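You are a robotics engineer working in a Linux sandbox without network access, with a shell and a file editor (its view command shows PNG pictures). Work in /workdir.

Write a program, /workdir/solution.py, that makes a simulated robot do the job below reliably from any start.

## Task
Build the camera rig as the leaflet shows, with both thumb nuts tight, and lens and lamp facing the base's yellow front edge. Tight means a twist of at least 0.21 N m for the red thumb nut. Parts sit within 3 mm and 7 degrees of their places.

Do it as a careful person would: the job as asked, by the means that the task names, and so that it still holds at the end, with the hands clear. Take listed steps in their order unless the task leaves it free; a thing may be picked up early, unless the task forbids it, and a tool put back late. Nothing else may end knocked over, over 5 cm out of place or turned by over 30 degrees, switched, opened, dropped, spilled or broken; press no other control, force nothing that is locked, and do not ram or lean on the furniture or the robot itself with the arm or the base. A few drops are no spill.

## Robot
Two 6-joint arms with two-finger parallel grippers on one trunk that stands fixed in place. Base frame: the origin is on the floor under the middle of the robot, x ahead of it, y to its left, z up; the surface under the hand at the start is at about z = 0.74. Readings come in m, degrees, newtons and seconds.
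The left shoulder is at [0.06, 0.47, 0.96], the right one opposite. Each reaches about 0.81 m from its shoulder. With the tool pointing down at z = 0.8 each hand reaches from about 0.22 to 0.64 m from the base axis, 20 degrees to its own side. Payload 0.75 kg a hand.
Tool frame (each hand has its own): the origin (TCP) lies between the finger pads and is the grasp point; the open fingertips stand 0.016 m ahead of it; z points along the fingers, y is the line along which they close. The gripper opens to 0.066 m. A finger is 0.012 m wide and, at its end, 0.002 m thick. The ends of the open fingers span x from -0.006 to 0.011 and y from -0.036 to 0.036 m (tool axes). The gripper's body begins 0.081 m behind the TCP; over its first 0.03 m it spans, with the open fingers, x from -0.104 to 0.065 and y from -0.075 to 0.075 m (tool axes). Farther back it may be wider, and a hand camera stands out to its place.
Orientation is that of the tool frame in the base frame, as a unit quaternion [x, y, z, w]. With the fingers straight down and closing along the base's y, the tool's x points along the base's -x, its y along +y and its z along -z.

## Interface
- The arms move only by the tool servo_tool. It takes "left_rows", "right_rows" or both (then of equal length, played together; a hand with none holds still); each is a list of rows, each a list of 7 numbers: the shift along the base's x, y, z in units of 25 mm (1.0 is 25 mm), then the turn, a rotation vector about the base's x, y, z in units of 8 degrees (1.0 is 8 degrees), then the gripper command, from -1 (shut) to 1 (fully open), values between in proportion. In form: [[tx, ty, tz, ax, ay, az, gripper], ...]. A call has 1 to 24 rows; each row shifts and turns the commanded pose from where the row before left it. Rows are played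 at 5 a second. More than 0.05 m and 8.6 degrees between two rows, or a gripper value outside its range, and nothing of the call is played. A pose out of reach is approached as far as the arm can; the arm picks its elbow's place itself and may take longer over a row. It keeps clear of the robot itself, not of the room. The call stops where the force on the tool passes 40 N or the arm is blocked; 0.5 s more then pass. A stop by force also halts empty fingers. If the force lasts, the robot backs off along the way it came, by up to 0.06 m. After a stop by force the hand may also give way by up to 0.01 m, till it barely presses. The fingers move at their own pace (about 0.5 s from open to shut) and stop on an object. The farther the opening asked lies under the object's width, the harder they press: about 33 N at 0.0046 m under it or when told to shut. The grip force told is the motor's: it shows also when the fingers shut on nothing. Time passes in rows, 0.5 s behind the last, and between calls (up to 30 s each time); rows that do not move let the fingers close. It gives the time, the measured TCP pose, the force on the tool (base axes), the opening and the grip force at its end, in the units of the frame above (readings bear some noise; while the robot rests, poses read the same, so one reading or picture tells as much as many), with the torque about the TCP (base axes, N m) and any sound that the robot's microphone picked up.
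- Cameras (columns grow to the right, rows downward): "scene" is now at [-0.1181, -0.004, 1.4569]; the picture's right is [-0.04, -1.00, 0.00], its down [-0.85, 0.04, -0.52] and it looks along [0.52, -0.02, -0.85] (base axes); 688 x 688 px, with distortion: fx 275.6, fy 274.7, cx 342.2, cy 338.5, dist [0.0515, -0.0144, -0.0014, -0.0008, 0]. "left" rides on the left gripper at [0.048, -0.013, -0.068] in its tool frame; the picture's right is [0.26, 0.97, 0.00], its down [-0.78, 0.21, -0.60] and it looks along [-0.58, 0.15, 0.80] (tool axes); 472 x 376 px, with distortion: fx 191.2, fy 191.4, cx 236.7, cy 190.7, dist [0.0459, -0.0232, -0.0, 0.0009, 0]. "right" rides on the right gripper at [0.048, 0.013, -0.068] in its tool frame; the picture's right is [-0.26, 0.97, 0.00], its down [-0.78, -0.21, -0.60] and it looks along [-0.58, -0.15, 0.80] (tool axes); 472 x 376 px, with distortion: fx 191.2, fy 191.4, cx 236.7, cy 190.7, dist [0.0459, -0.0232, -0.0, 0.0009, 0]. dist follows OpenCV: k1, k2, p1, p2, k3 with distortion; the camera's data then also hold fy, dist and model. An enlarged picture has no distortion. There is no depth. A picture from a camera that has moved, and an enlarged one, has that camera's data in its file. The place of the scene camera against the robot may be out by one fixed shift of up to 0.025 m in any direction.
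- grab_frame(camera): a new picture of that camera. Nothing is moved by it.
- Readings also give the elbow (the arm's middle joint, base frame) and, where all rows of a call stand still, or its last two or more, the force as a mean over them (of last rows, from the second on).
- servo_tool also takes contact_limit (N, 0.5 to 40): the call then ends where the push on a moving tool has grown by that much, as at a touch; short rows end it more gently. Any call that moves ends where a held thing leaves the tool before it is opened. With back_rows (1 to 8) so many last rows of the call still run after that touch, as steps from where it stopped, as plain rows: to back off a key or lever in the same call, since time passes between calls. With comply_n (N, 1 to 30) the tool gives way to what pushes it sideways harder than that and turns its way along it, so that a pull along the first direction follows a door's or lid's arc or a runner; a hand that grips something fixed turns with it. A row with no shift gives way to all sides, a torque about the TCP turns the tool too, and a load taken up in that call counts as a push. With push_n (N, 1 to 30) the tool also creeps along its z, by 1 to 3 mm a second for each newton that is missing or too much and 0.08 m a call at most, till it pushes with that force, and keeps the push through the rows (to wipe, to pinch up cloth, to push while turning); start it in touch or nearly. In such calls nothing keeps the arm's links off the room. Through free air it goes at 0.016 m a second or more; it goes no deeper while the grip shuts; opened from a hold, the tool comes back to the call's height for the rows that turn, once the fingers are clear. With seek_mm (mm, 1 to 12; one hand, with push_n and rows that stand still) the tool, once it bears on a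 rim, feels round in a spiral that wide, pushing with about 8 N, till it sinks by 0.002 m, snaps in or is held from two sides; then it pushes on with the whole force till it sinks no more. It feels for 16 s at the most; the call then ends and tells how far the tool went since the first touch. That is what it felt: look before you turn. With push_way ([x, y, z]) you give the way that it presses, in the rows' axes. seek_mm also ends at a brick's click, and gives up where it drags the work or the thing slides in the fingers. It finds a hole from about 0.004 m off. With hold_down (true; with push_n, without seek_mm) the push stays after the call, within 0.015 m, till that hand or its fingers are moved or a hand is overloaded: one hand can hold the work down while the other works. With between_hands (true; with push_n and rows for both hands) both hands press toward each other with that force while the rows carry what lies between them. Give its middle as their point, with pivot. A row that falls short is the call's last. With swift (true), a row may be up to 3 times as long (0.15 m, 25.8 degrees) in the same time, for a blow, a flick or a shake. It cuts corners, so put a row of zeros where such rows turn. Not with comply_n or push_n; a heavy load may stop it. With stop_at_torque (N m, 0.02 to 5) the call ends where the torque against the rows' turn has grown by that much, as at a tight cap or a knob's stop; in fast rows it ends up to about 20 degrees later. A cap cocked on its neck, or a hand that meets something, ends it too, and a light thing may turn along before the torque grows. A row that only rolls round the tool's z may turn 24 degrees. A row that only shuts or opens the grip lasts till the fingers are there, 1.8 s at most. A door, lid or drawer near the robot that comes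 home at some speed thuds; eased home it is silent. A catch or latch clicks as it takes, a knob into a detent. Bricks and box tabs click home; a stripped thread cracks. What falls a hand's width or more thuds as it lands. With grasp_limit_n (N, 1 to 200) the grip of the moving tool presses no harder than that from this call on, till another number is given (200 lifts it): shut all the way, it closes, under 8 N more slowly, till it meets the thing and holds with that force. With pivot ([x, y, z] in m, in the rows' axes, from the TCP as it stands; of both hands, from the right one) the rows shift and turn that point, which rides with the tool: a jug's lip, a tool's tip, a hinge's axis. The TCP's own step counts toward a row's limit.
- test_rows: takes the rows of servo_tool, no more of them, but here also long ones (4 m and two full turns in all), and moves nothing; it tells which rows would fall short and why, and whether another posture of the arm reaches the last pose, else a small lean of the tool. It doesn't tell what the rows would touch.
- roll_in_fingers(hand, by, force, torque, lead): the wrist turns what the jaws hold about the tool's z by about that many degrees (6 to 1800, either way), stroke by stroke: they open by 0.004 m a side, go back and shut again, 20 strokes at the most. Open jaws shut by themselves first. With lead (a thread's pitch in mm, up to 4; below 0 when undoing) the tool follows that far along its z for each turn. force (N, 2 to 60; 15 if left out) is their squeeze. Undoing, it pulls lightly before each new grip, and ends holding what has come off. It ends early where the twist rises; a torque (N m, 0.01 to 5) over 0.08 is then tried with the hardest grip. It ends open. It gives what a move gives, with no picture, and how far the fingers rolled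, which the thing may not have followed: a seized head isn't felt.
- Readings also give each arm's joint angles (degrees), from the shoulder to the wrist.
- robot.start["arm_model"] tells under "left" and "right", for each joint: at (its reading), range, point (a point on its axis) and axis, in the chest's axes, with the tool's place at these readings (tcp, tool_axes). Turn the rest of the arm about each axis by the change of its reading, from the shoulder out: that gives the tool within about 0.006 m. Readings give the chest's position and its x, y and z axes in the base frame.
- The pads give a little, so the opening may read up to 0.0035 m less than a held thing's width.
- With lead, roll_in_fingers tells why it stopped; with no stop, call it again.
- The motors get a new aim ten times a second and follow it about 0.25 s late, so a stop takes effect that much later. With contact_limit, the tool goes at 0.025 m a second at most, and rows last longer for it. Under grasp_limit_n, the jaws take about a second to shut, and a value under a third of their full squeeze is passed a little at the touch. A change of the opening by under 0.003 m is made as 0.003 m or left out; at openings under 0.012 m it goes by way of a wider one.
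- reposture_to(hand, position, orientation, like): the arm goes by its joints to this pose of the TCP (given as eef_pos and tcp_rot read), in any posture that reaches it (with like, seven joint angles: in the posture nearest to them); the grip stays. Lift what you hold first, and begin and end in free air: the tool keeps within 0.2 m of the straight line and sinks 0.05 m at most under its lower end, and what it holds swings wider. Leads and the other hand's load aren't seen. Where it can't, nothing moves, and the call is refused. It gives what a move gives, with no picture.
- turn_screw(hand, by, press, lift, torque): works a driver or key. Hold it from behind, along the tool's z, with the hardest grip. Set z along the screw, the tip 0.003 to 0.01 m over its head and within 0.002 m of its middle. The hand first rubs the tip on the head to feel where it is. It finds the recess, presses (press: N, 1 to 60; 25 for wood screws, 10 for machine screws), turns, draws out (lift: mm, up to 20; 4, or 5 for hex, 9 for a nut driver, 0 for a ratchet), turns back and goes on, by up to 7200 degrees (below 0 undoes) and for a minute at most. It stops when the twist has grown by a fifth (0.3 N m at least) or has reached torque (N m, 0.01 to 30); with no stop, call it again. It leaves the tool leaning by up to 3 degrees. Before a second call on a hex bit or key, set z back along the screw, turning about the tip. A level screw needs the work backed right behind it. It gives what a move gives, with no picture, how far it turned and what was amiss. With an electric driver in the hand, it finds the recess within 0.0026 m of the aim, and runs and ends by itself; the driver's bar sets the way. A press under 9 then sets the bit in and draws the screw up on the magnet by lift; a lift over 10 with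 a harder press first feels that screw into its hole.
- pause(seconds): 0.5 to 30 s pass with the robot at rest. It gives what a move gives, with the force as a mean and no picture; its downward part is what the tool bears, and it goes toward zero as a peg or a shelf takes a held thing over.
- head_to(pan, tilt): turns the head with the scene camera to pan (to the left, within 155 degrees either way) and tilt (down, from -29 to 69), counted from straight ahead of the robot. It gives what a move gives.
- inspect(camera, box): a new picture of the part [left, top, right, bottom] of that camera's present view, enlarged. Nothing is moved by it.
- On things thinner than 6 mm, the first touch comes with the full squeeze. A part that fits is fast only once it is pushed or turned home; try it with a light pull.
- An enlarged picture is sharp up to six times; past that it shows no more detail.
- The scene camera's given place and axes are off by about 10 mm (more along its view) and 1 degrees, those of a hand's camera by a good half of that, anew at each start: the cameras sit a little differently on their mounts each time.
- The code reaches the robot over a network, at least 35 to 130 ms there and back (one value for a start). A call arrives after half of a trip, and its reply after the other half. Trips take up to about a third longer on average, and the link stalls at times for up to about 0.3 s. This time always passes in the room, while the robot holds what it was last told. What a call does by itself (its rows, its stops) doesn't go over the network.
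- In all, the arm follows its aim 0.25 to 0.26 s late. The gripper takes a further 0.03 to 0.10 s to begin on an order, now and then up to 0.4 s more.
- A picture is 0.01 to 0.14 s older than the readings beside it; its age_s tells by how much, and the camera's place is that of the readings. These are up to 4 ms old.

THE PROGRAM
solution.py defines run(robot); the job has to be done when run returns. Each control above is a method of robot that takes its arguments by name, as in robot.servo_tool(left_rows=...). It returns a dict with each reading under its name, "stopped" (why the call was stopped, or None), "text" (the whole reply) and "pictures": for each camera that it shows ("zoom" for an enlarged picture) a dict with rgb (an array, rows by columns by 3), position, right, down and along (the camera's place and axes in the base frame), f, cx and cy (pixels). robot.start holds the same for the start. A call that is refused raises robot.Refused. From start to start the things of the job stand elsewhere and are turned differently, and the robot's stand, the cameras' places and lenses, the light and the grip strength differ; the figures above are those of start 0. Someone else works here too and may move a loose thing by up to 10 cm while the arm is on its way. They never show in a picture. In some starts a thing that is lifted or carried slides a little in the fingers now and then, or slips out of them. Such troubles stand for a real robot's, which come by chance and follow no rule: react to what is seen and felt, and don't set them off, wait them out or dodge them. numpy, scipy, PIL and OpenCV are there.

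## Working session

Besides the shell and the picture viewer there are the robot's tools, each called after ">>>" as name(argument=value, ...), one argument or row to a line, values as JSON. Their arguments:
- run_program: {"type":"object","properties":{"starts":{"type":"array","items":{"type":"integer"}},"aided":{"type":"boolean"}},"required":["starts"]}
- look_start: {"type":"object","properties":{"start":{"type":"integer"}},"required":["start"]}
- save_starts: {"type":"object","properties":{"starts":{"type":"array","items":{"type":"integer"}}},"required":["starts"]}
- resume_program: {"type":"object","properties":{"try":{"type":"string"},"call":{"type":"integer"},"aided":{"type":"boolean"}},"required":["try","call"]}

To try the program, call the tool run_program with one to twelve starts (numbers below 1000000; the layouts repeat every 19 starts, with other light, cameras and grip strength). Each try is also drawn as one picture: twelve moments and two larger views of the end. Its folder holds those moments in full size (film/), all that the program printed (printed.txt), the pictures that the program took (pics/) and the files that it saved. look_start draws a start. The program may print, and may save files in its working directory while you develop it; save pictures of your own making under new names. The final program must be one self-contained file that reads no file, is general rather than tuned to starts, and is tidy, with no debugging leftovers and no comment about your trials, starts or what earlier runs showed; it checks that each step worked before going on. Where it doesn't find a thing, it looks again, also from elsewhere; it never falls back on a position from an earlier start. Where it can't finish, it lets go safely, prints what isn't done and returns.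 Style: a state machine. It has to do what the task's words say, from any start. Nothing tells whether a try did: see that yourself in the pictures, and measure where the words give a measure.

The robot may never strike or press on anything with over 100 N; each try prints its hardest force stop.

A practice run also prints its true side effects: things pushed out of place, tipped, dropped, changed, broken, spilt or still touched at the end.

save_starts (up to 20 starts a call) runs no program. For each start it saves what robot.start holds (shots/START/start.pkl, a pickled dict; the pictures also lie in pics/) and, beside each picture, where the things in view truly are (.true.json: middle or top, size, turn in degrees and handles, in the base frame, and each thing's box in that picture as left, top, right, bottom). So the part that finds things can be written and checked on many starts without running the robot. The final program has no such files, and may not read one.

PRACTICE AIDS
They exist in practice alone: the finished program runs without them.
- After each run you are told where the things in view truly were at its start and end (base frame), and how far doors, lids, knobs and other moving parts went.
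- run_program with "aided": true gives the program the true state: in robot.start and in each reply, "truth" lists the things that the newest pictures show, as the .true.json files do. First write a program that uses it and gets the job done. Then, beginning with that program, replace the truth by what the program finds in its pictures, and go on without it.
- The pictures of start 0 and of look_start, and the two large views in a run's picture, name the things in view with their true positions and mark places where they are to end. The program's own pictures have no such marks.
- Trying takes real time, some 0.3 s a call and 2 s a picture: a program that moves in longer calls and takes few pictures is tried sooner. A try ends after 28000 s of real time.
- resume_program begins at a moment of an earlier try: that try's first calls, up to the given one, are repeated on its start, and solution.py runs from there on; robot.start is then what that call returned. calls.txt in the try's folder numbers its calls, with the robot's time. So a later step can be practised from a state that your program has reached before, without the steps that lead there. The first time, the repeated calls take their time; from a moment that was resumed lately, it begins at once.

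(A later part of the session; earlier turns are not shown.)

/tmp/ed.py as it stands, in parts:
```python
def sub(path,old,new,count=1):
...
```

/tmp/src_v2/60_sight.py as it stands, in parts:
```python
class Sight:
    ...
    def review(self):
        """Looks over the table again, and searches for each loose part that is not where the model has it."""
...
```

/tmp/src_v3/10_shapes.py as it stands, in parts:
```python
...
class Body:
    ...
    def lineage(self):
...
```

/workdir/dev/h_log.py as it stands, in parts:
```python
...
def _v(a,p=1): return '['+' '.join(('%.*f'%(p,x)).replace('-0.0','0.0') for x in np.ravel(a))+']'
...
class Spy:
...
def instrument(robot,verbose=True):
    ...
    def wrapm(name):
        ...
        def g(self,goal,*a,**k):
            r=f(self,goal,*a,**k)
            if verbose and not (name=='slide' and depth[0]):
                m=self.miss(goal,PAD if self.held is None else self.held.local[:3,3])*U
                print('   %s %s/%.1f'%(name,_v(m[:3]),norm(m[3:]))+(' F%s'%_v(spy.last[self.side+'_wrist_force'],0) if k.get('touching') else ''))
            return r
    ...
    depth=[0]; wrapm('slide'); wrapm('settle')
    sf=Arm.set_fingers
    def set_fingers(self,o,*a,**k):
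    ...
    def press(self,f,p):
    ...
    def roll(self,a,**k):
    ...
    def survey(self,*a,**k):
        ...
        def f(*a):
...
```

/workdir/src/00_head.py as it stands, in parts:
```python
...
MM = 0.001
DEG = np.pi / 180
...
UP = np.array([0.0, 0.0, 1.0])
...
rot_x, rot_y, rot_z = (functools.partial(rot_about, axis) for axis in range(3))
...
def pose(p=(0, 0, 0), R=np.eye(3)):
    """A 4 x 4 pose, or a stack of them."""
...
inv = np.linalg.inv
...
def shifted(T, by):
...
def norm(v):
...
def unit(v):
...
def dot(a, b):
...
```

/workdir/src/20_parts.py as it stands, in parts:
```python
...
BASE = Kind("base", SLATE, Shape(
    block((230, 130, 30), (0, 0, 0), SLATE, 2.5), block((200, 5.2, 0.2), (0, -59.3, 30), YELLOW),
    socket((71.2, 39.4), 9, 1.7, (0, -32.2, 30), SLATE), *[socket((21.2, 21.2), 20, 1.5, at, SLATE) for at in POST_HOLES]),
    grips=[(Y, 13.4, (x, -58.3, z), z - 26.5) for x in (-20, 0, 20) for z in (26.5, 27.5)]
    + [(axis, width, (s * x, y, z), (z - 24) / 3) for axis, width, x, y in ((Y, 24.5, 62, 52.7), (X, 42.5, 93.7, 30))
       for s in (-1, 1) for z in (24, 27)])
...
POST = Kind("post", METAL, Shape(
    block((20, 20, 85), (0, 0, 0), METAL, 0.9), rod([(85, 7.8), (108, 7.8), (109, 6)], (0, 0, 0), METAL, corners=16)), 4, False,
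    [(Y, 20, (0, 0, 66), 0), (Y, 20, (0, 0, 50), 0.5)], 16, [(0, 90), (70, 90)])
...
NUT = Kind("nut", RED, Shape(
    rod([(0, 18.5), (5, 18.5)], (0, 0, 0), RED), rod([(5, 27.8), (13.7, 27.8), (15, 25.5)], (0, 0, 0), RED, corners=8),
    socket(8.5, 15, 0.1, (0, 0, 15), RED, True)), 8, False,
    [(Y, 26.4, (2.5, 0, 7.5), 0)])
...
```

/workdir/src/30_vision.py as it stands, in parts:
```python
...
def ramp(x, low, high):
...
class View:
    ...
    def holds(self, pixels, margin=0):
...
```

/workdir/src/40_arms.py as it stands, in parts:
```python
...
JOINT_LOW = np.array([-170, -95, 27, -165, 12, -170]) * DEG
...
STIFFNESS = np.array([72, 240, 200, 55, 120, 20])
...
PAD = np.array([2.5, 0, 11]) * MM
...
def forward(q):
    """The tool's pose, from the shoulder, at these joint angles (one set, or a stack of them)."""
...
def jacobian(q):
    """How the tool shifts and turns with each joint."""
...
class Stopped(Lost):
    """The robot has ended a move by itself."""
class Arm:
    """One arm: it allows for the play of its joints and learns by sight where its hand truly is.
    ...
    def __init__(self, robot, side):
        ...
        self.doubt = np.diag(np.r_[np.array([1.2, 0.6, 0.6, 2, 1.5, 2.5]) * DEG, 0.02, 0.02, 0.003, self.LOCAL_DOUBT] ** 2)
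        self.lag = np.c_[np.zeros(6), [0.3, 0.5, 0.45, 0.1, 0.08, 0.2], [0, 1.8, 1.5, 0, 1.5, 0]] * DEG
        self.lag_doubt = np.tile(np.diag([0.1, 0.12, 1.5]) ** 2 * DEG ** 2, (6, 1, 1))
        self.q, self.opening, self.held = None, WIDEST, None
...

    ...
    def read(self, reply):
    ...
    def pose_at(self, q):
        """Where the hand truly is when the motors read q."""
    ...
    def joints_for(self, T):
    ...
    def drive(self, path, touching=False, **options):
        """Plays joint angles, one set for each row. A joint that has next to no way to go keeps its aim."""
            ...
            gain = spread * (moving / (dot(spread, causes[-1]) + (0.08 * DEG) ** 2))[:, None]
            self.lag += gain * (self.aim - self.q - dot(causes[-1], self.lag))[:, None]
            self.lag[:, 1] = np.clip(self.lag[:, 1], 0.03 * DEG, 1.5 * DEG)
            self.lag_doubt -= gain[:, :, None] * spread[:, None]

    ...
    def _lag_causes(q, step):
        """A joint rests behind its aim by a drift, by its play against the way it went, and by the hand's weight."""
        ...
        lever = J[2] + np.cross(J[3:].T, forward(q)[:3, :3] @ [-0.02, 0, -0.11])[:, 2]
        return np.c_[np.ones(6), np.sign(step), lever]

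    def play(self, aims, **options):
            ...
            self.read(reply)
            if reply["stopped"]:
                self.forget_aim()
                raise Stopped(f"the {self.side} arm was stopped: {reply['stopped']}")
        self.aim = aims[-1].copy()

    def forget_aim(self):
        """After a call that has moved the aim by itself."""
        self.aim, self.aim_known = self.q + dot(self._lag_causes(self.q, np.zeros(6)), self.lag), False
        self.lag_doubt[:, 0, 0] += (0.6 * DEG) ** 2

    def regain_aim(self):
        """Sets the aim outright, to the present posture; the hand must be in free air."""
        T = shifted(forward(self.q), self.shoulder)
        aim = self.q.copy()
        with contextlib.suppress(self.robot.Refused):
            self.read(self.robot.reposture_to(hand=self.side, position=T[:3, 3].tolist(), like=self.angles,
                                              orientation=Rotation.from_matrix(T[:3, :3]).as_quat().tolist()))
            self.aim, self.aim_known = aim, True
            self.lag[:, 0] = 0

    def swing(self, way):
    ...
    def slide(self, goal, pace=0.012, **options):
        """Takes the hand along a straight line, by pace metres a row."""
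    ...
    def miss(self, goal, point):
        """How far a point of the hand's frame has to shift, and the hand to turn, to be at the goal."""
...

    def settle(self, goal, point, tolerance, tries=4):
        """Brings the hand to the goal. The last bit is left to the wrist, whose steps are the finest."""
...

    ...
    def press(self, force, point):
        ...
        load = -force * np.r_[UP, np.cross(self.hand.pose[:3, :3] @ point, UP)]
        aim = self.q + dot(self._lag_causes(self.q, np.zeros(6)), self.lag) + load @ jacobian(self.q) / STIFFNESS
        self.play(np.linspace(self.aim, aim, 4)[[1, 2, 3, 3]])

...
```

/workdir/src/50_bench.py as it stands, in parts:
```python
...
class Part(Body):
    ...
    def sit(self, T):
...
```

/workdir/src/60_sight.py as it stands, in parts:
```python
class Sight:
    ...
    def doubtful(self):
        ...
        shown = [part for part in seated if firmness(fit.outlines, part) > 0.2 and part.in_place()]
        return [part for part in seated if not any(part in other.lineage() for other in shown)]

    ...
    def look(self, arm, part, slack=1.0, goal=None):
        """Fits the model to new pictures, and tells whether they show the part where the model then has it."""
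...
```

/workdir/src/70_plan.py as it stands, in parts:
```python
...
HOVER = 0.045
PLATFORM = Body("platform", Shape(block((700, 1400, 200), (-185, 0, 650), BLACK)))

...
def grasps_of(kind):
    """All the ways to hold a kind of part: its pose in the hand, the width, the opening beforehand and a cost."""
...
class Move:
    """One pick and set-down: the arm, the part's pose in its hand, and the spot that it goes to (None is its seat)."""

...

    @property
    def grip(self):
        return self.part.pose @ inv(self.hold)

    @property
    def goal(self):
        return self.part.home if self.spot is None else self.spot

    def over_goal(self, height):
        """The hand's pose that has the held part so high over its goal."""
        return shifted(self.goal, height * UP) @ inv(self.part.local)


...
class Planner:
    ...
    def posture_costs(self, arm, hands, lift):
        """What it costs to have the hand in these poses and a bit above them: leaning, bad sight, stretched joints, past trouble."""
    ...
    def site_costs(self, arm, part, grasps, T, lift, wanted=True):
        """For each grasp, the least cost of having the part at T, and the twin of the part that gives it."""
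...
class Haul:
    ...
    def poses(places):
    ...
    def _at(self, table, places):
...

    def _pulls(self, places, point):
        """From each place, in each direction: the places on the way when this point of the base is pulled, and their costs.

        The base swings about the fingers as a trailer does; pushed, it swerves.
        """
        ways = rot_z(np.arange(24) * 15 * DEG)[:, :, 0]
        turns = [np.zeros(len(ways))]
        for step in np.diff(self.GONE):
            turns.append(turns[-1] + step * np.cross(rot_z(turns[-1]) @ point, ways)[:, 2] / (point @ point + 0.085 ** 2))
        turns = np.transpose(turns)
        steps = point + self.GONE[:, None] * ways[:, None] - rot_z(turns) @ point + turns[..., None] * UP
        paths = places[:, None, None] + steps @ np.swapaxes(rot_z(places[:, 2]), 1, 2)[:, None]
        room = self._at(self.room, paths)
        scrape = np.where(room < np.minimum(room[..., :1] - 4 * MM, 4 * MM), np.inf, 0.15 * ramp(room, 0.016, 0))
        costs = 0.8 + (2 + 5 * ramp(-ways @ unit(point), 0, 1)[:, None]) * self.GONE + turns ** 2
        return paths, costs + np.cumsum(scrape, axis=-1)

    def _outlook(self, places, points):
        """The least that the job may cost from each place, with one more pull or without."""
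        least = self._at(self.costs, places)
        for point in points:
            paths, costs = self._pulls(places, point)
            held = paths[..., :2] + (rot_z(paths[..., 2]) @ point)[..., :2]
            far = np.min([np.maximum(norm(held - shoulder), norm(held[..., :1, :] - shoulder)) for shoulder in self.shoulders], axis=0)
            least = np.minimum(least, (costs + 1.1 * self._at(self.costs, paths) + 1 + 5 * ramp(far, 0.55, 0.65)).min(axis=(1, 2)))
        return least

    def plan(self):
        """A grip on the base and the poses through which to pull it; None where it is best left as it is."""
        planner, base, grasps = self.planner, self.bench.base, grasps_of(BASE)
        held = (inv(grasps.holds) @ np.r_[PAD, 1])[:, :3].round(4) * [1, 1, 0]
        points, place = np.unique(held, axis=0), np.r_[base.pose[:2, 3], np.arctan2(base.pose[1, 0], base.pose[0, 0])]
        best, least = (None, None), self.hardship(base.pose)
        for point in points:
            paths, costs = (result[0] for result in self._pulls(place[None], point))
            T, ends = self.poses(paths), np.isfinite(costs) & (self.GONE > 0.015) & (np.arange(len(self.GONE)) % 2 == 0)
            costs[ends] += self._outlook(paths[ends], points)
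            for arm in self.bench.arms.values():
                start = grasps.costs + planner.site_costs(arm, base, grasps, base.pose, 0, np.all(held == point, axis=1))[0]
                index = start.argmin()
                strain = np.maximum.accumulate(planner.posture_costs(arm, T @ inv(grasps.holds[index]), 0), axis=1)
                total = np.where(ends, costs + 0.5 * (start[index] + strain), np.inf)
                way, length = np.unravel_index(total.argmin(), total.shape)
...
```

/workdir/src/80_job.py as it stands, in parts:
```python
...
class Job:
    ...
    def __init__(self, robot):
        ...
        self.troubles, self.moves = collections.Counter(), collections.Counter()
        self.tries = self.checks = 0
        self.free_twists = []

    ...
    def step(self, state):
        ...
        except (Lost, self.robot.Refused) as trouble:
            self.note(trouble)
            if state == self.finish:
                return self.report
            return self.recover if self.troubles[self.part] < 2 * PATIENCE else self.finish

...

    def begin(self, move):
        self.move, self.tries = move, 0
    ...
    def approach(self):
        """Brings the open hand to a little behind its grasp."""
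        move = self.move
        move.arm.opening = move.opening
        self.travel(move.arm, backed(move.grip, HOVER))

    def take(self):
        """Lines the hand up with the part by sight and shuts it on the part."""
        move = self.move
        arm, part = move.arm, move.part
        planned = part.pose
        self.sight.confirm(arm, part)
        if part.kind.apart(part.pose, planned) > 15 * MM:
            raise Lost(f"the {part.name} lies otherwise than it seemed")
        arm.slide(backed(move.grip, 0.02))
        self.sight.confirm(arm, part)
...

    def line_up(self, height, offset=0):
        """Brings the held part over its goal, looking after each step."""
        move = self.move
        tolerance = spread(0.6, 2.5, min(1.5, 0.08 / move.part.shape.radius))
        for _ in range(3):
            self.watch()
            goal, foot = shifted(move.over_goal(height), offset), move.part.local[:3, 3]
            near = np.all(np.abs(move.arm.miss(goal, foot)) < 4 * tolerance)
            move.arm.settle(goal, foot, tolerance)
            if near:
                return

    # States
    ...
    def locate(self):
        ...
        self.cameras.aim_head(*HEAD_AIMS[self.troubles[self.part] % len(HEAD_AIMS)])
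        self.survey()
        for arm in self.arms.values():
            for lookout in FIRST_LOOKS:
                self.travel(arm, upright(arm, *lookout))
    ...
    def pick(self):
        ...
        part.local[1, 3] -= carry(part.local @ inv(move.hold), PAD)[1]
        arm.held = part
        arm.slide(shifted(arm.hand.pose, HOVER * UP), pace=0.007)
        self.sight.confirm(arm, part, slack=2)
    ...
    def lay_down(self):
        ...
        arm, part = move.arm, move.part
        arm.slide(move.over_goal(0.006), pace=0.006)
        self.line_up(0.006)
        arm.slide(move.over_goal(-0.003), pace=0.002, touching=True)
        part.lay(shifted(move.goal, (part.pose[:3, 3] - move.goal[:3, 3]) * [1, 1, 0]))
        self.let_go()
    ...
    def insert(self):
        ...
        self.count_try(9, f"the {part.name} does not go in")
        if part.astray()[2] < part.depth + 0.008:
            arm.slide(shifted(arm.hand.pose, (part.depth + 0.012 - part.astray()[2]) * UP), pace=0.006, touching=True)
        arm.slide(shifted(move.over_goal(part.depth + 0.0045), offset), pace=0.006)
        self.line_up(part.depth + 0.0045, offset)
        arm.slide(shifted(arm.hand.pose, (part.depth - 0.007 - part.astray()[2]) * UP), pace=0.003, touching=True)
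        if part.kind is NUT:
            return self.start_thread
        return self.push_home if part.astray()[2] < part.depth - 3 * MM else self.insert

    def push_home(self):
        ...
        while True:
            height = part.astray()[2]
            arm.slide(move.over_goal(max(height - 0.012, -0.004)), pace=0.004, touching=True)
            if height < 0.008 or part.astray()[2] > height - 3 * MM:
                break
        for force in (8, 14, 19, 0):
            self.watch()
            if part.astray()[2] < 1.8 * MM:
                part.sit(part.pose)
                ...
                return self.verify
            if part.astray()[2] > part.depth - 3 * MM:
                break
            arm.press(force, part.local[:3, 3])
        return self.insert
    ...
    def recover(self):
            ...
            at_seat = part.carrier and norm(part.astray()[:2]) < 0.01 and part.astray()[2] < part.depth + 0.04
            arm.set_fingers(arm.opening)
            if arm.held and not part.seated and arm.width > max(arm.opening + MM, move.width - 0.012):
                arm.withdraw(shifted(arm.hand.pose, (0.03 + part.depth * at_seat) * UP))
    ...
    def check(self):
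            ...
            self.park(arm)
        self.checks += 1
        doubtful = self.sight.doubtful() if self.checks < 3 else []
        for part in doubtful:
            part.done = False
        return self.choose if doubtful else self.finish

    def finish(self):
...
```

```bash
cd /workdir && rm -f dev/resume.txt && cp -r src /tmp/src_v4 && cat > /tmp/e1.py <<'EOF'
import sys; sys.path.insert(0,'/tmp')
from ed import sub
A='40_arms.py'
sub(A,"""        self.lag = np.c_[np.zeros(6), [0.3, 0.5, 0.45, 0.1, 0.08, 0.2], [0, 1.8, 1.5, 0, 1.5, 0]] * DEG
        self.lag_doubt = np.tile(np.diag([0.1, 0.12, 1.5]) ** 2 * DEG ** 2, (6, 1, 1))""",
"""        self.lag = np.c_[np.zeros(6), [0.3, 0.26, 0.2, 0.1, 0.08, 0.2], [0, 2.3, 1.9, 0, 1.9, 0]] * DEG
        self.lag_doubt = np.tile(np.diag([0.1, 0.06, 1.0]) ** 2 * DEG ** 2, (6, 1, 1))""")
sub(A,"""            self.lag += gain * (self.aim - self.q - dot(causes[-1], self.lag))[:, None]
            self.lag[:, 1] = np.clip(self.lag[:, 1], 0.03 * DEG, 1.5 * DEG)""",
"""            self.lag += gain * np.clip(self.aim - self.q - dot(causes[-1], self.lag), -0.7 * DEG, 0.7 * DEG)[:, None]
            self.lag[:, 1] = np.clip(self.lag[:, 1], 0.03 * DEG, 0.6 * DEG)""")
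sub(A,"""        \"\"\"A joint rests behind its aim by a drift, by its play against the way it went, and by the hand's weight.\"\"\"""",
"""        \"\"\"A joint rests behind its aim by a drift, by a play that grows with its load, and by the hand's weight.\"\"\"""")
sub(A,"""        return np.c_[np.ones(6), np.sign(step), lever]
""","""        return np.c_[np.ones(6), np.sign(step) * (1 + 4 * np.abs(lever)), lever]

    def slack_aim(self):
        \"\"\"The aim that holds the arm where it is, with no push.\"\"\"
        return self.q + dot(self._lag_causes(self.q, np.zeros(6)), self.lag)
""")
sub(A,"""            if reply["stopped"]:
                self.forget_aim()
                raise Stopped(f"the {self.side} arm was stopped: {reply['stopped']}")
        self.aim = aims[-1].copy()

    def forget_aim(self):
        \"\"\"After a call that has moved the aim by itself.\"\"\"
        self.aim, self.aim_known = self.q + dot(self._lag_causes(self.q, np.zeros(6)), self.lag), False
        self.lag_doubt[:, 0, 0] += (0.6 * DEG) ** 2

    def regain_aim(self):
        \"\"\"Sets the aim outright, to the present posture; the hand must be in free air.\"\"\"
        T = shifted(forward(self.q), self.shoulder)
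        aim = self.q.copy()
        with contextlib.suppress(self.robot.Refused):
            self.read(self.robot.reposture_to(hand=self.side, position=T[:3, 3].tolist(), like=self.angles,
                                              orientation=Rotation.from_matrix(T[:3, :3]).as_quat().tolist()))
            self.aim, self.aim_known = aim, True
            self.lag[:, 0] = 0
""","""            if reply["stopped"]:
                self.aim, self.aim_known = self.slack_aim(), False
                self.lag_doubt[:, 0, 0] += (0.6 * DEG) ** 2
                raise Stopped(f"the {self.side} arm was stopped: {reply['stopped']}")
            if "out of reach" in reply["text"]:
                self.regain_aim()
                raise Stopped(f"the {self.side} arm cannot reach there")
        self.aim = aims[-1].copy()

    def regain_aim(self):
        \"\"\"Sets the aim outright, after the robot has moved it by itself.\"\"\"
        self.lag[:, 0] = 0
        self.aim, self.aim_known = self.slack_aim(), False
        T = shifted(forward(self.aim), self.shoulder)
        with contextlib.suppress(self.robot.Refused):
            self.read(self.robot.reposture_to(hand=self.side, position=T[:3, 3].tolist(), like=self.angles,
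                                              orientation=Rotation.from_matrix(T[:3, :3]).as_quat().tolist()))
            self.aim_known = True
""")
sub(A,"""    def settle(self, goal, point, tolerance, tries=4):""","""    def dipped(self, q, point, drop):
        \"\"\"The joint angles at which a point of the hand is lower by drop. Only the shoulder bends, so the way is a sure one.\"\"\"
        step = np.array([0, 0.01, 0, 0, 0, 0])
        return q + step * drop / (carry(self.pose_at(q), point) - carry(self.pose_at(q + step), point))[2]

    def dip(self, point, drop):
        self.drive(np.linspace(self.q, self.dipped(self.q, point, drop), int(drop / 0.003) + 2)[1:], touching=True)

    def settle(self, goal, point, tolerance, tries=5):""")
sub(A,"""        aim = self.q + dot(self._lag_causes(self.q, np.zeros(6)), self.lag) + load @ jacobian(self.q) / STIFFNESS
""","""        aim = self.slack_aim() + load @ jacobian(self.q) / STIFFNESS
""")
P='70_plan.py'
sub(P,"(-185, 0, 650)","(-172, 0, 650)")
sub(P,"""                strain = np.maximum.accumulate(planner.posture_costs(arm, T @ inv(grasps.holds[index]), 0), axis=1)
""","""                hands = T @ inv(grasps.holds[index])
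                leading = hands[..., 0, 3] + 0.05 * unit(hands[:, -1:, :3, 3] - hands[:, :1, :3, 3])[..., 0]
                strain = np.maximum.accumulate(planner.posture_costs(arm, hands, 0) + 20 * ramp(leading, 0.265, 0.235), axis=1)
""")
J='80_job.py'
sub(J,"""    def line_up(self, height, offset=0):
        \"\"\"Brings the held part over its goal, looking after each step.\"\"\"
        move = self.move
        tolerance = spread(0.6, 2.5, min(1.5, 0.08 / move.part.shape.radius))
        for _ in range(3):
            self.watch()
            goal, foot = shifted(move.over_goal(height), offset), move.part.local[:3, 3]
            near = np.all(np.abs(move.arm.miss(goal, foot)) < 4 * tolerance)
            move.arm.settle(goal, foot, tolerance)
            if near:
                return
""","""    def set_down(self, level, beyond, offset=0):
        \"\"\"Lines the held part up over its goal by sight, for a dip that meets the goal at this level, and dips beyond that.\"\"\"
        move = self.move
        arm, tolerance = move.arm, spread(0.6, 2.5, min(1.5, 0.08 / move.part.shape.radius))

        def hover(height):
            meeting = arm.joints_for(shifted(move.over_goal(level), offset))
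            return arm.pose_at(arm.dipped(meeting, move.foot, -np.clip(height, 7 * MM, 10 * MM)))

        arm.slide(hover(8.5 * MM), pace=0.006)
        for _ in range(3):
            self.watch()
            near = np.all(np.abs(arm.miss(hover(move.height - level), move.foot)) < 4 * tolerance)
            for _ in range(2):
                arm.settle(hover(move.height - level), move.foot, tolerance, tries=3)
            if near:
                break
        arm.dip(move.foot, move.height - level + beyond)
""")
sub(J,"""        arm.slide(move.over_goal(0.006), pace=0.006)
        self.line_up(0.006)
        arm.slide(move.over_goal(-0.003), pace=0.002, touching=True)
""","""        self.set_down(0, 3 * MM)
""")
sub(J,"""        if part.astray()[2] < part.depth + 0.008:
            arm.slide(shifted(arm.hand.pose, (part.depth + 0.012 - part.astray()[2]) * UP), pace=0.006, touching=True)
        arm.slide(shifted(move.over_goal(part.depth + 0.0045), offset), pace=0.006)
        self.line_up(part.depth + 0.0045, offset)
        arm.slide(shifted(arm.hand.pose, (part.depth - 0.007 - part.astray()[2]) * UP), pace=0.003, touching=True)
        if part.kind is NUT:
            return self.start_thread
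        return self.push_home if part.astray()[2] < part.depth - 3 * MM else self.insert
""","""        if move.height < part.depth + 0.008:
            arm.slide(shifted(arm.hand.pose, (part.depth + 0.014 - move.height) * UP), pace=0.006, touching=True)
        self.set_down(part.depth - MM, 6 * MM, offset)
        if part.kind is NUT:
            return self.start_thread
        return self.push_home if move.height < part.depth - 3 * MM else self.insert
""")
sub(J,"""            height = part.astray()[2]
            arm.slide(move.over_goal(max(height - 0.012, -0.004)), pace=0.004, touching=True)
            if height < 0.008 or part.astray()[2] > height - 3 * MM:
                break
        for force in (8, 14, 19, 0):
            self.watch()
            if part.astray()[2] < 1.8 * MM:""","""            height = move.height
            arm.slide(move.over_goal(max(height - 0.012, -0.004)), pace=0.004, touching=True)
            if height < 0.008 or move.height > height - 3 * MM:
                break
        for force in (8, 14, 19, 0):
            self.watch()
            if move.height < 1.8 * MM:""")
sub(J,"""            if part.astray()[2] > part.depth - 3 * MM:
                break
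            arm.press(force, part.local[:3, 3])""","""            if move.height > part.depth - 3 * MM:
                break
            arm.press(force, move.foot)""")
sub(J,"""        move = self.move
        arm, nut = move.arm, move.part
        arm.roll(STROKE[1])
        self.watch()
        astray = nut.astray()
        if astray[2] > nut.depth - MM or norm(astray[:2]) > 2 * MM:
            arm.slide(shifted(arm.hand.pose, 0.008 * UP))
            arm.roll(STROKE[0])
            return self.insert
        nut.sit(nut.pose)
        nut.proud, nut.tight, self.tries = astray[2], False, 0
        return self.screw
""","""        \"\"\"Turns the nut while it bears on its stud. The thread has taken if it draws the nut down.\"\"\"
        move = self.move
        arm, nut = move.arm, move.part
        before = move.height
        arm.roll(STROKE[1])
        drawn = before - move.height
        self.sight.look(arm, nut, 2, move.goal)
        on_stud = norm(nut.astray()[:2]) < 5 * MM and move.height < nut.depth + (0.5 if drawn > 0.6 * MM else -2) * MM
        if not on_stud:
            arm.roll(JOINT_LOW[5])
            arm.press(0, move.foot)
            arm.slide(shifted(arm.hand.pose, 0.008 * UP), touching=True)
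            return self.insert
        nut.proud, nut.tight, self.tries = move.height, False, 0
        nut.sit(nut.pose)
        return self.screw
""")
sub(P,"""    def over_goal(self, height):""","""    @property
    def foot(self):
        \"\"\"Where the held part's origin is in the hand.\"\"\"
        return self.part.local[:3, 3]

    @property
    def height(self):
        return self.part.pose[2, 3] - self.goal[2, 3]

    def over_goal(self, height):""")
EOF
cat /tmp/ed.py; python3 /tmp/e1.py && grep -n "forget_aim\|line_up" -r src dev/h_log.py dev/t_sim.py
```

```text
def sub(path,old,new,count=1):
    path='/workdir/'+path
    s=open(path).read(); assert old in s,(path,old[:80]); open(path,'w').write(s.replace(old,new,count))Traceback (most recent call last):
  File "/tmp/e1.py", line 4, in <module>
    sub(A,"""        self.lag = np.c_[np.zeros(6), [0.3, 0.5, 0.45, 0.1, 0.08, 0.2], [0, 1.8, 1.5, 0, 1.5, 0]] * DEG
    ~~~^^^^^^^^^^^^^^^^^^^^^^^^^^^^^^^^^^^^^^^^^^^^^^^^^^^^^^^^^^^^^^^^^^^^^^^^^^^^^^^^^^^^^^^^^^^^^^^^^^^^^^^^^^^^^
            self.lag_doubt = np.tile(np.diag([0.1, 0.12, 1.5]) ** 2 * DEG ** 2, (6, 1, 1))""",
            ^^^^^^^^^^^^^^^^^^^^^^^^^^^^^^^^^^^^^^^^^^^^^^^^^^^^^^^^^^^^^^^^^^^^^^^^^^^^^^^^^^
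    """        self.lag = np.c_[np.zeros(6), [0.3, 0.26, 0.2, 0.1, 0.08, 0.2], [0, 2.3, 1.9, 0, 1.9, 0]] * DEG
    ^^^^^^^^^^^^^^^^^^^^^^^^^^^^^^^^^^^^^^^^^^^^^^^^^^^^^^^^^^^^^^^^^^^^^^^^^^^^^^^^^^^^^^^^^^^^^^^^^^^^^^^^^^
            self.lag_doubt = np.tile(np.diag([0.1, 0.06, 1.0]) ** 2 * DEG ** 2, (6, 1, 1))""")
            ^^^^^^^^^^^^^^^^^^^^^^^^^^^^^^^^^^^^^^^^^^^^^^^^^^^^^^^^^^^^^^^^^^^^^^^^^^^^^^^^^^
  File "/tmp/ed.py", line 3, in sub
    s=open(path).read(); assert old in s,(path,old[:80]); open(path,'w').write(s.replace(old,new,count))
      ~~~~^^^^^^
FileNotFoundError: [Errno 2] No such file or directory: '/workdir/40_arms.py'
```

```bash
cd /workdir && sed -i "s#path='/workdir/'+path#path='/workdir/'+(path if '/' in path or path.endswith('.md') else 'src/'+path)#" /tmp/ed.py && python3 /tmp/e1.py && grep -n "forget_aim\|line_up" -r src dev/h_log.py dev/t_sim.py; python3 - <<'EOF'
import sys; sys.path.insert(0,'/tmp')
from ed import sub
J='80_job.py'
sub(J,"""            arm.set_fingers(arm.opening)
            if arm.held and not part.seated and arm.width > max(arm.opening + MM, move.width - 0.012):""",
"""            arm.set_fingers(arm.opening)
            if arm.held and not part.seated and self.knocks < 2 and arm.width > max(arm.opening + MM, move.width - 0.012):""")
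sub(J,"""            self.note(trouble)
            if state == self.finish:""","""            self.note(trouble)
            self.knocks += isinstance(trouble, Stopped)
            if state == self.finish:""")
sub(J,"self.tries = self.checks = 0","self.tries = self.checks = self.knocks = 0")
sub(J,"""        arm.held = part
""","""        arm.held, self.knocks = part, 0
""")
sub(J,"""        self.survey()
        stubborn =""","""        self.survey()
        self.review()
        stubborn =""")
sub(J,"""        self.checks += 1
        doubtful = self.sight.doubtful() if self.checks < 3 else []
        for part in doubtful:
            part.done = False
        return self.choose if doubtful else self.finish
""","""        self.checks += 1
        return self.choose if self.checks < 3 and self.review() else self.finish
""")
sub(J,"""    def begin(self, move):""","""    def review(self):
        \"\"\"Takes back the steps whose parts no longer seem to be in their seats, and tells whether there are any.\"\"\"
        doubtful = self.sight.doubtful()
        for part in doubtful:
            part.done = False
        return bool(doubtful)

    def begin(self, move):""")
sub('60_sight.py',"""        return [part for part in seated if not any(part in other.lineage() for other in shown)]""",
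"""        vouched = {body for part in shown for body in part.lineage()}
        return [part for part in seated if part not in vouched and not (part.kind is POST and self.bench.bar in vouched)]""")
sub('dev/h_log.py',"""    sf=Arm.set_fingers""","""    dp=Arm.dip
    def dip(self,p,drop):
        a=carry(self.hand.pose,p); dp(self,p,drop); print('   dip %.1f went%s F%s'%(drop/MM,_v((carry(self.hand.pose,p)-a)/MM),_v(spy.last[self.side+'_wrist_force'],0))+(' off%s'%_v(job.move.part.astray()[:3]/MM) if job.move.spot is None else ''))
    Arm.dip=dip
    sf=Arm.set_fingers""")
sub('dev/h_log.py',"if verbose and not (name=='slide' and depth[0]):","if verbose and not (name=='slide' and depth[0]) and n0!=spy.n:")
sub('dev/h_log.py',"            r=f(self,goal,*a,**k)\n","            n0=spy.n; r=f(self,goal,*a,**k)\n")
sub('dev/h_log.py',"print('   %s %s/%.1f'%(name,_v(m[:3]),norm(m[3:]))","print('   %s%s %s/%.1f'%(name,spy.n-n0 if name=='settle' else '',_v(m[:3]),norm(m[3:]))")
EOF
./build.sh dev/h_log.py; cat dev/sim.sh; (timeout 560 dev/sim.sh 2>&1 | cut -c1-230 | tail -45)
```

```text
2467 solution.py
#!/bin/sh
cd /workdir/dev; (python3 t_sim.py $1 $2 0 1 2 3 4 5 6 7 8 > /tmp/s1.txt 2>&1 & python3 t_sim.py $1 $2 9 10 11 12 13 14 15 16 17 18 > /tmp/s2.txt 2>&1; wait); cat /tmp/s1.txt /tmp/s2.txt | cut -c1-300
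0 431,-21,161 R8>432,-13,156 R17>416,-9,154 R16>405,-2,147 R55>346,-27,115 R27>320,-5,99 c4.8 | nut:l0.3(0>0)via29,-3,84 mic:r0.3(15>15)via45,-53,75 mic:r2.2(30^>60)  39s
1 458,-84,-15 R72>395,-109,-28 R59>351,-57,-30 c3.7 | nut:l0.4(0>0)via34,-1,84  14s
2 514,-8,-93 R98>417,-15,-102 L18>389,-6,-96 L57>346,38,-102 c2.8 | nut:l0.4(15>15)via36,0,84 cra:r2.2(28>28)via45,-51,74 cra:r2.7(61>0) mic:r2.2(30^>60)  25s
3 543,16,-161 L77>481,-9,-131 L55>432,20,-122 L57>365,1,-105 c2.8 | nut:l0.4(14>15)via38,-3,84 cra:r2.5(48>48)via47,-47,74 mic:r2.3(30^>60)  22s
4 504,3,-175 L140>366,52,-129 c1.6 | cra:r2.3(61>0)via47,-55,74  20s
5 439,-69,-2 R84>356,-43,-40 c3.8 | nut:l0.4(14>15)via35,0,84  14s
6 448,-89,-106 R18>435,-79,-109 R13>437,-88,-98 R16>423,-85,-93 R19>406,-83,-95 R39>368,-60,-99 R45>331,-42,-60 c3.7 | nut:l0.4(0>0)via34,0,84 cra:r2.6(28>28)via43,-58,74 cra:r2.3(61>0)  31s
7 512,-39,-97 R119>394,-54,-100 R8>399,-56,-96 R19>380,-54,-98 L48>338,-21,-63 c3.1 | nut:l0.2(0>0)via35,1,84 cra:r2.2(28>28)via43,-56,74 cra:r2.3(61>0)  24s
8 461,-7,-71 R51>400,-15,-90 R92>329,29,-106 L21>310,47,-88 c0.9 | cra:r1.8(15>43)via43,-6,74 cra:l2.6(61>0) mic:r3.3(0>90)  24s
9 430,-41,-118 R17>435,-24,-119 R9>446,-18,-114 L36>413,-5,-108 L33>375,-14,-94 c3.4 | nut:l0.5(14>15)via40,-4,84  21s
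10 456,-150,-12 R18>441,-168,-17 R19>425,-160,-15 R94>369,-83,-25 R17>353,-94,-32 c4.0 | nut:l0.4(15>15)via34,-5,84  17s
11 459,33,163 L112>360,97,-149 c1.6 | cra:r5.2(28>90) mic:r3.1(0>90)  19s
12 482,1,-96 R80>403,17,-94 L38>378,50,-103 L74>307,7,-92 R59>299,65,-90 c1.4 | cra:r4.4(54>54)via43,-52,74 mic:r2.6(15^>75)  26s
13 458,-56,-140 R59>414,-50,-134 R35>428,-77,-114 R13>441,-89,-110 R11>451,-79,-105 R8>459,-78,-96 R119>355,-14,-107 c4.7 | nut:l0.6(14>15)via37,-5,84 cra:r2.2(61>0)  21s
14 455,-148,-91 R110>381,-81,-56 R32>343,-62,-42 c3.3 | nut:l0.2(0>0)via34,-2,84 cra:r2.0(28>28)via44,-28,74 cra:r2.8(61>0)  23s
15 514,-13,135 L112>391,-41,169 L116>332,65,-174 c1.7 | bat:r0.2(14>15)via28,3,79 c0.9 |  19s
16 512,-77,-80 R59>454,-99,-79 R18>440,-93,-84 R19>422,-97,-87 R19>400,-92,-88 R20>379,-88,-87 R92>311,-27,-102 c2.9 | nut:l0.2(0>0)via34,0,84 cra:r6.7(40>90)  25s
17 434,-116,-66 R158>303,-44,-75 c3.0 | nut:l0.2(0>0)via32,0,84 mic:r2.4(15^>75)  13s
18 573,-91,-16 R142>437,-159,42 R42>405,-116,64 R66>354,-68,90 c7.1 | nut:l0.6(15>15)via32,-9,84 lam:l0.8(29>10^)via43,12,76 cra:r2.9(61>0) mic:r2.3(30^>60) fil:l1.8(44>45)  18s
```

```bash
cd /workdir && python3 - <<'EOF'
p='/workdir/src/70_plan.py'; s=open(p).read()
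i=s.index("    def _pulls(self")
s=s[:i]+'''    def _pulls(self, places, point):
        """From each place, in each direction: the places on the way when this point of the base is pulled, and each arm's costs.

        The base swings about the fingers as a trailer does; pushed, it swerves. The arm's aim leads
        the hand sideways, and has to stay off the robot's platform.
        """
        ways = rot_z(np.arange(24) * 15 * DEG)[:, :, 0]
        turns = [np.zeros(len(ways))]
        for step in np.diff(self.GONE):
            turns.append(turns[-1] + step * np.cross(rot_z(turns[-1]) @ point, ways)[:, 2] / (point @ point + 0.085 ** 2))
        turns = np.transpose(turns)
        onward = np.swapaxes(rot_z(places[:, 2]), 1, 2)[:, None]
        pulled = point + self.GONE[:, None] * ways[:, None]
        paths = places[:, None, None] + (pulled - rot_z(turns) @ point + turns[..., None] * UP) @ onward
        room = self._at(self.room, paths)
        scrape = np.where(room < np.minimum(room[..., :1] - 4 * MM, 4 * MM), np.inf, 0.15 * ramp(room, 0.016, 0))
        costs = 0.8 + (2 + 5 * ramp(-ways @ unit(point), 0, 1)[:, None]) * self.GONE + turns ** 2 + np.cumsum(scrape, axis=-1)
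        held = (places[:, None, None] + pulled @ onward)[..., :2]
        away = held - self.shoulders[:, None, None, None]
        across = unit(away)[..., ::-1] * [-1, 1]
        nearest = held[..., 0] + np.minimum(0.05 * dot((ways[:, None] @ onward)[..., :2], across) * across[..., 0], 0)
        return paths, costs + np.maximum.accumulate(4 * ramp(norm(away), 0.56, 0.66) + 20 * ramp(nearest, 0.25, 0.23), axis=-1)

    def _outlook(self, places, points, hindrances):
        """The least that the job may cost from each place, with one more pull or without."""
        least = self._at(self.costs, places)
        for point, hindrance in zip(points, hindrances):
            paths, costs = self._pulls(places, point)
            least = np.minimum(least, ((costs + 1.1 * self._at(self.costs, paths)).min(axis=(2, 3)) + 1 + hindrance).min(axis=0))
        return least

    def plan(self):
        """A grip on the base and the poses through which to pull it; None where it is best left as it is.

        What hinders a grip now is taken to hinder it still after a short pull.
        """
        planner, base, grasps, arms = self.planner, self.bench.base, grasps_of(BASE), list(self.bench.arms.values())
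        held = (inv(grasps.holds) @ np.r_[PAD, 1])[:, :3].round(4) * [1, 1, 0]
        points, place = np.unique(held, axis=0), np.r_[base.pose[:2, 3], np.arctan2(base.pose[1, 0], base.pose[0, 0])]
        starts = np.array([grasps.costs + planner.site_costs(arm, base, grasps, base.pose, 0)[0] for arm in arms])
        starts = np.where(np.all(held == points[:, None], axis=-1)[:, None], starts, np.inf)
        best, least = (None, None), self.hardship(base.pose)
        for point, start in zip(points, starts):
            paths, costs = self._pulls(place[None], point)
            paths, costs = paths[0], costs[:, 0] + 0.5 * start.min(axis=1)[:, None, None]
            T, outlook = self.poses(paths), np.full(paths.shape[:2], np.inf)
            ends = (costs.min(axis=0) < least) & (self.GONE > 0.015) & (np.arange(len(self.GONE)) % 2 == 0)
            still = ramp(norm((paths[ends] - place) * [1, 1, 0.1]), 0.12, 0.04)
            outlook[ends] = self._outlook(paths[ends], points, np.minimum(0.5 * starts.min(axis=2), 10)[..., None] * still)
            for arm, index, cost in zip(arms, start.argmin(axis=1), costs):
                strain = np.maximum.accumulate(planner.posture_costs(arm, T @ inv(grasps.holds[index]), 0), axis=1)
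                total = cost + outlook + 0.3 * strain
                way, length = np.unravel_index(total.argmin(), total.shape)
                if total[way, length] < least:
                    best, least = (Move(base, arm, grasps, index), T[way, :length + 1]), total[way, length]
        return best
'''
open(p,'w').write(s)
EOF
cat dev/t_sim.py; (timeout 560 dev/sim.sh 2>&1 | cut -c1-230 | tail -45)
```

```text
"""offline planning: drags with noise, then every move. usage: t_sim.py [-r seed] layouts"""
from jobs import *
args=sys.argv[1:]; seed=0; rand=False
if args and args[0] in('-r','-s'): rand=args[0]=='-r'; seed=int(args[1]); args=args[2:]
lean=lambda H:'%d%s'%(angle_between(H[:3,2],-UP)/DEG,'^' if H[2,0]>0.1 else '')
for n in map(int,args or range(19)):
    rng=np.random.default_rng(seed*100+n); job=job_of(n); B=job.bench; P=job.planner; t0=time.time()
    if rand:
        T=B.base.pose
        for _ in range(200):
            B.base.lay(pose(T[:3,3]+np.r_[rng.normal(0,0.025,2),0],rot_z(rng.uniform(0,6.28))))
            if P.clearance(carry(B.base.pose,BASE.skin[BASE.skin[:,2]>0.01])[None],0.008,[B.base])>0: break
        else: B.base.lay(T)
    f=lambda T:'%d,%d,%d'%(*(T[:2,3]*1000),np.arctan2(T[1,0],T[0,0])/DEG)
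    s='%d %s'%(n,f(B.base.pose)); bad=''
    try:
        while True:
            job.choose(); m=job.move
            if m is None: break
            p=m.part
            if p is B.base:
                d=difference(job.way[-1],job.way[0]); L=norm(d[:3])
                B.base.lay(nudged(job.way[-1],np.r_[rng.normal(0,0.003+0.05*L,2),0,0,0,rng.normal(0,2*DEG+0.2*abs(d[5]))])); s+=' %s%d>%s'%(m.arm.side[0].upper(),L*1000,f(B.base.pose))
                continue
            if p is B.parts[0]: s+=' c%.1f |'%Haul(P).hardship(B.base.pose)
            if m.cost>1.5 or m.spot is not None: s+=' %s:%s%.1f(%s>%s)%s'%(p.name[:3],m.arm.side[0],m.cost,lean(m.grip),lean(m.goal@inv(m.hold)),'' if m.spot is None else 'via%d,%d,%d'%tuple(m.spot[:3,3]*100))
            if m.spot is None: p.sit(p.home); p.done=True
            else: p.lay(m.spot)
            if all(p.done for p in B.parts): break
    except Lost as e: bad=' LOST '+str(e)
    print(s,'' if all(p.done for p in B.parts) else 'FAIL'+bad,'%.0fs'%(time.time()-t0),flush=True)
0 431,-21,161 L65>375,8,147 c6.3 | bat:r0.1(0>0)via33,1,79 c6.0 | nut:l0.5(14>15)via38,-3,84 lam:l0.3(14>14)via29,-7,74 mic:r0.3(15>15)via45,-53,75 mic:r2.2(30^>60) fil:l1.5(44>45)  44s
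1 458,-84,-15 R72>395,-109,-28 R70>334,-55,-11 c3.5 | nut:l0.2(0>0)via31,-2,84  15s
2 514,-8,-93 R160>356,-5,-93 L53>310,47,-100 c1.4 | cra:r2.2(28>28)via45,-51,74 cra:r2.4(61>0) mic:r2.2(30^>60)  21s
3 543,16,-161 L77>481,-9,-131 L69>413,14,-115 L60>354,-25,-98 c2.9 | nut:l0.2(0>0)via38,0,84 cra:r2.5(48>48)via47,-47,74 mic:r2.3(30^>60)  21s
4 504,3,-175 L140>366,52,-129 c1.6 | cra:r2.3(61>0)via47,-55,74  20s
5 439,-69,-2 R95>347,-35,-48 c3.6 | nut:l0.3(0>0)via35,0,84  15s
6 448,-89,-106 R90>371,-105,-102 R66>327,-48,-49 c3.6 | nut:l0.3(0>0)via33,0,84 cra:r6.0(40^>90)  22s
7 512,-39,-97 R160>353,-15,-98 c3.6 | nut:l0.6(15>15)via37,-4,84 cra:r2.2(28>28)via43,-56,74 cra:r2.3(61>0)  21s
8 461,-7,-71 R106>340,-17,-103 c2.7 | nut:l0.2(0>0)via37,0,84 cra:r1.9(15>43)via46,-52,74 cra:r2.2(61>0) mic:r3.4(0>90)  21s
9 430,-41,-118 L100>336,8,-121 c2.3 |  14s
10 456,-150,-12 R98>369,-96,-20 R14>356,-94,-26 c3.9 | nut:l0.4(15>15)via34,-5,84  14s
11 459,33,163 L112>360,97,-149 c1.6 | cra:r5.2(28>90) mic:r3.1(0>90)  18s
12 482,1,-96 R139>344,-11,-96 R97>301,85,-92 c1.1 | cra:r4.4(54>54)via43,-52,74 mic:r2.6(15^>75)  21s
13 458,-56,-140 R121>356,-112,-103 R136>303,24,-89 c2.1 | nut:l0.4(15>15)via33,5,84 cra:r2.3(61>0)  16s
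14 455,-148,-91 R110>381,-81,-56 R32>343,-62,-42 c3.3 | nut:l0.2(0>0)via34,-2,84 cra:r2.0(28>28)via44,-28,74 cra:r2.8(61>0)  24s
15 514,-13,135 L112>391,-41,169 L116>332,65,-174 c1.7 | bat:r0.2(14>15)via28,3,79 c0.9 |  21s
16 512,-77,-80 R160>347,-95,-78 R115>295,18,-92 c2.0 | nut:l0.2(0>0)via32,-1,84 cra:r2.8(31>31)via44,-56,74 cra:r2.3(61>0)  26s
17 434,-116,-66 R158>303,-44,-75 c3.0 | nut:l0.2(0>0)via32,0,84 mic:r2.4(15^>75)  14s
18 573,-91,-16 R140>430,-126,-42 R60>371,-83,-58 L39>364,-41,-57 c3.6 | nut:l0.3(0>0)via37,0,84 cra:r3.3(61>0) mic:r2.3(30^>60)  15s
```

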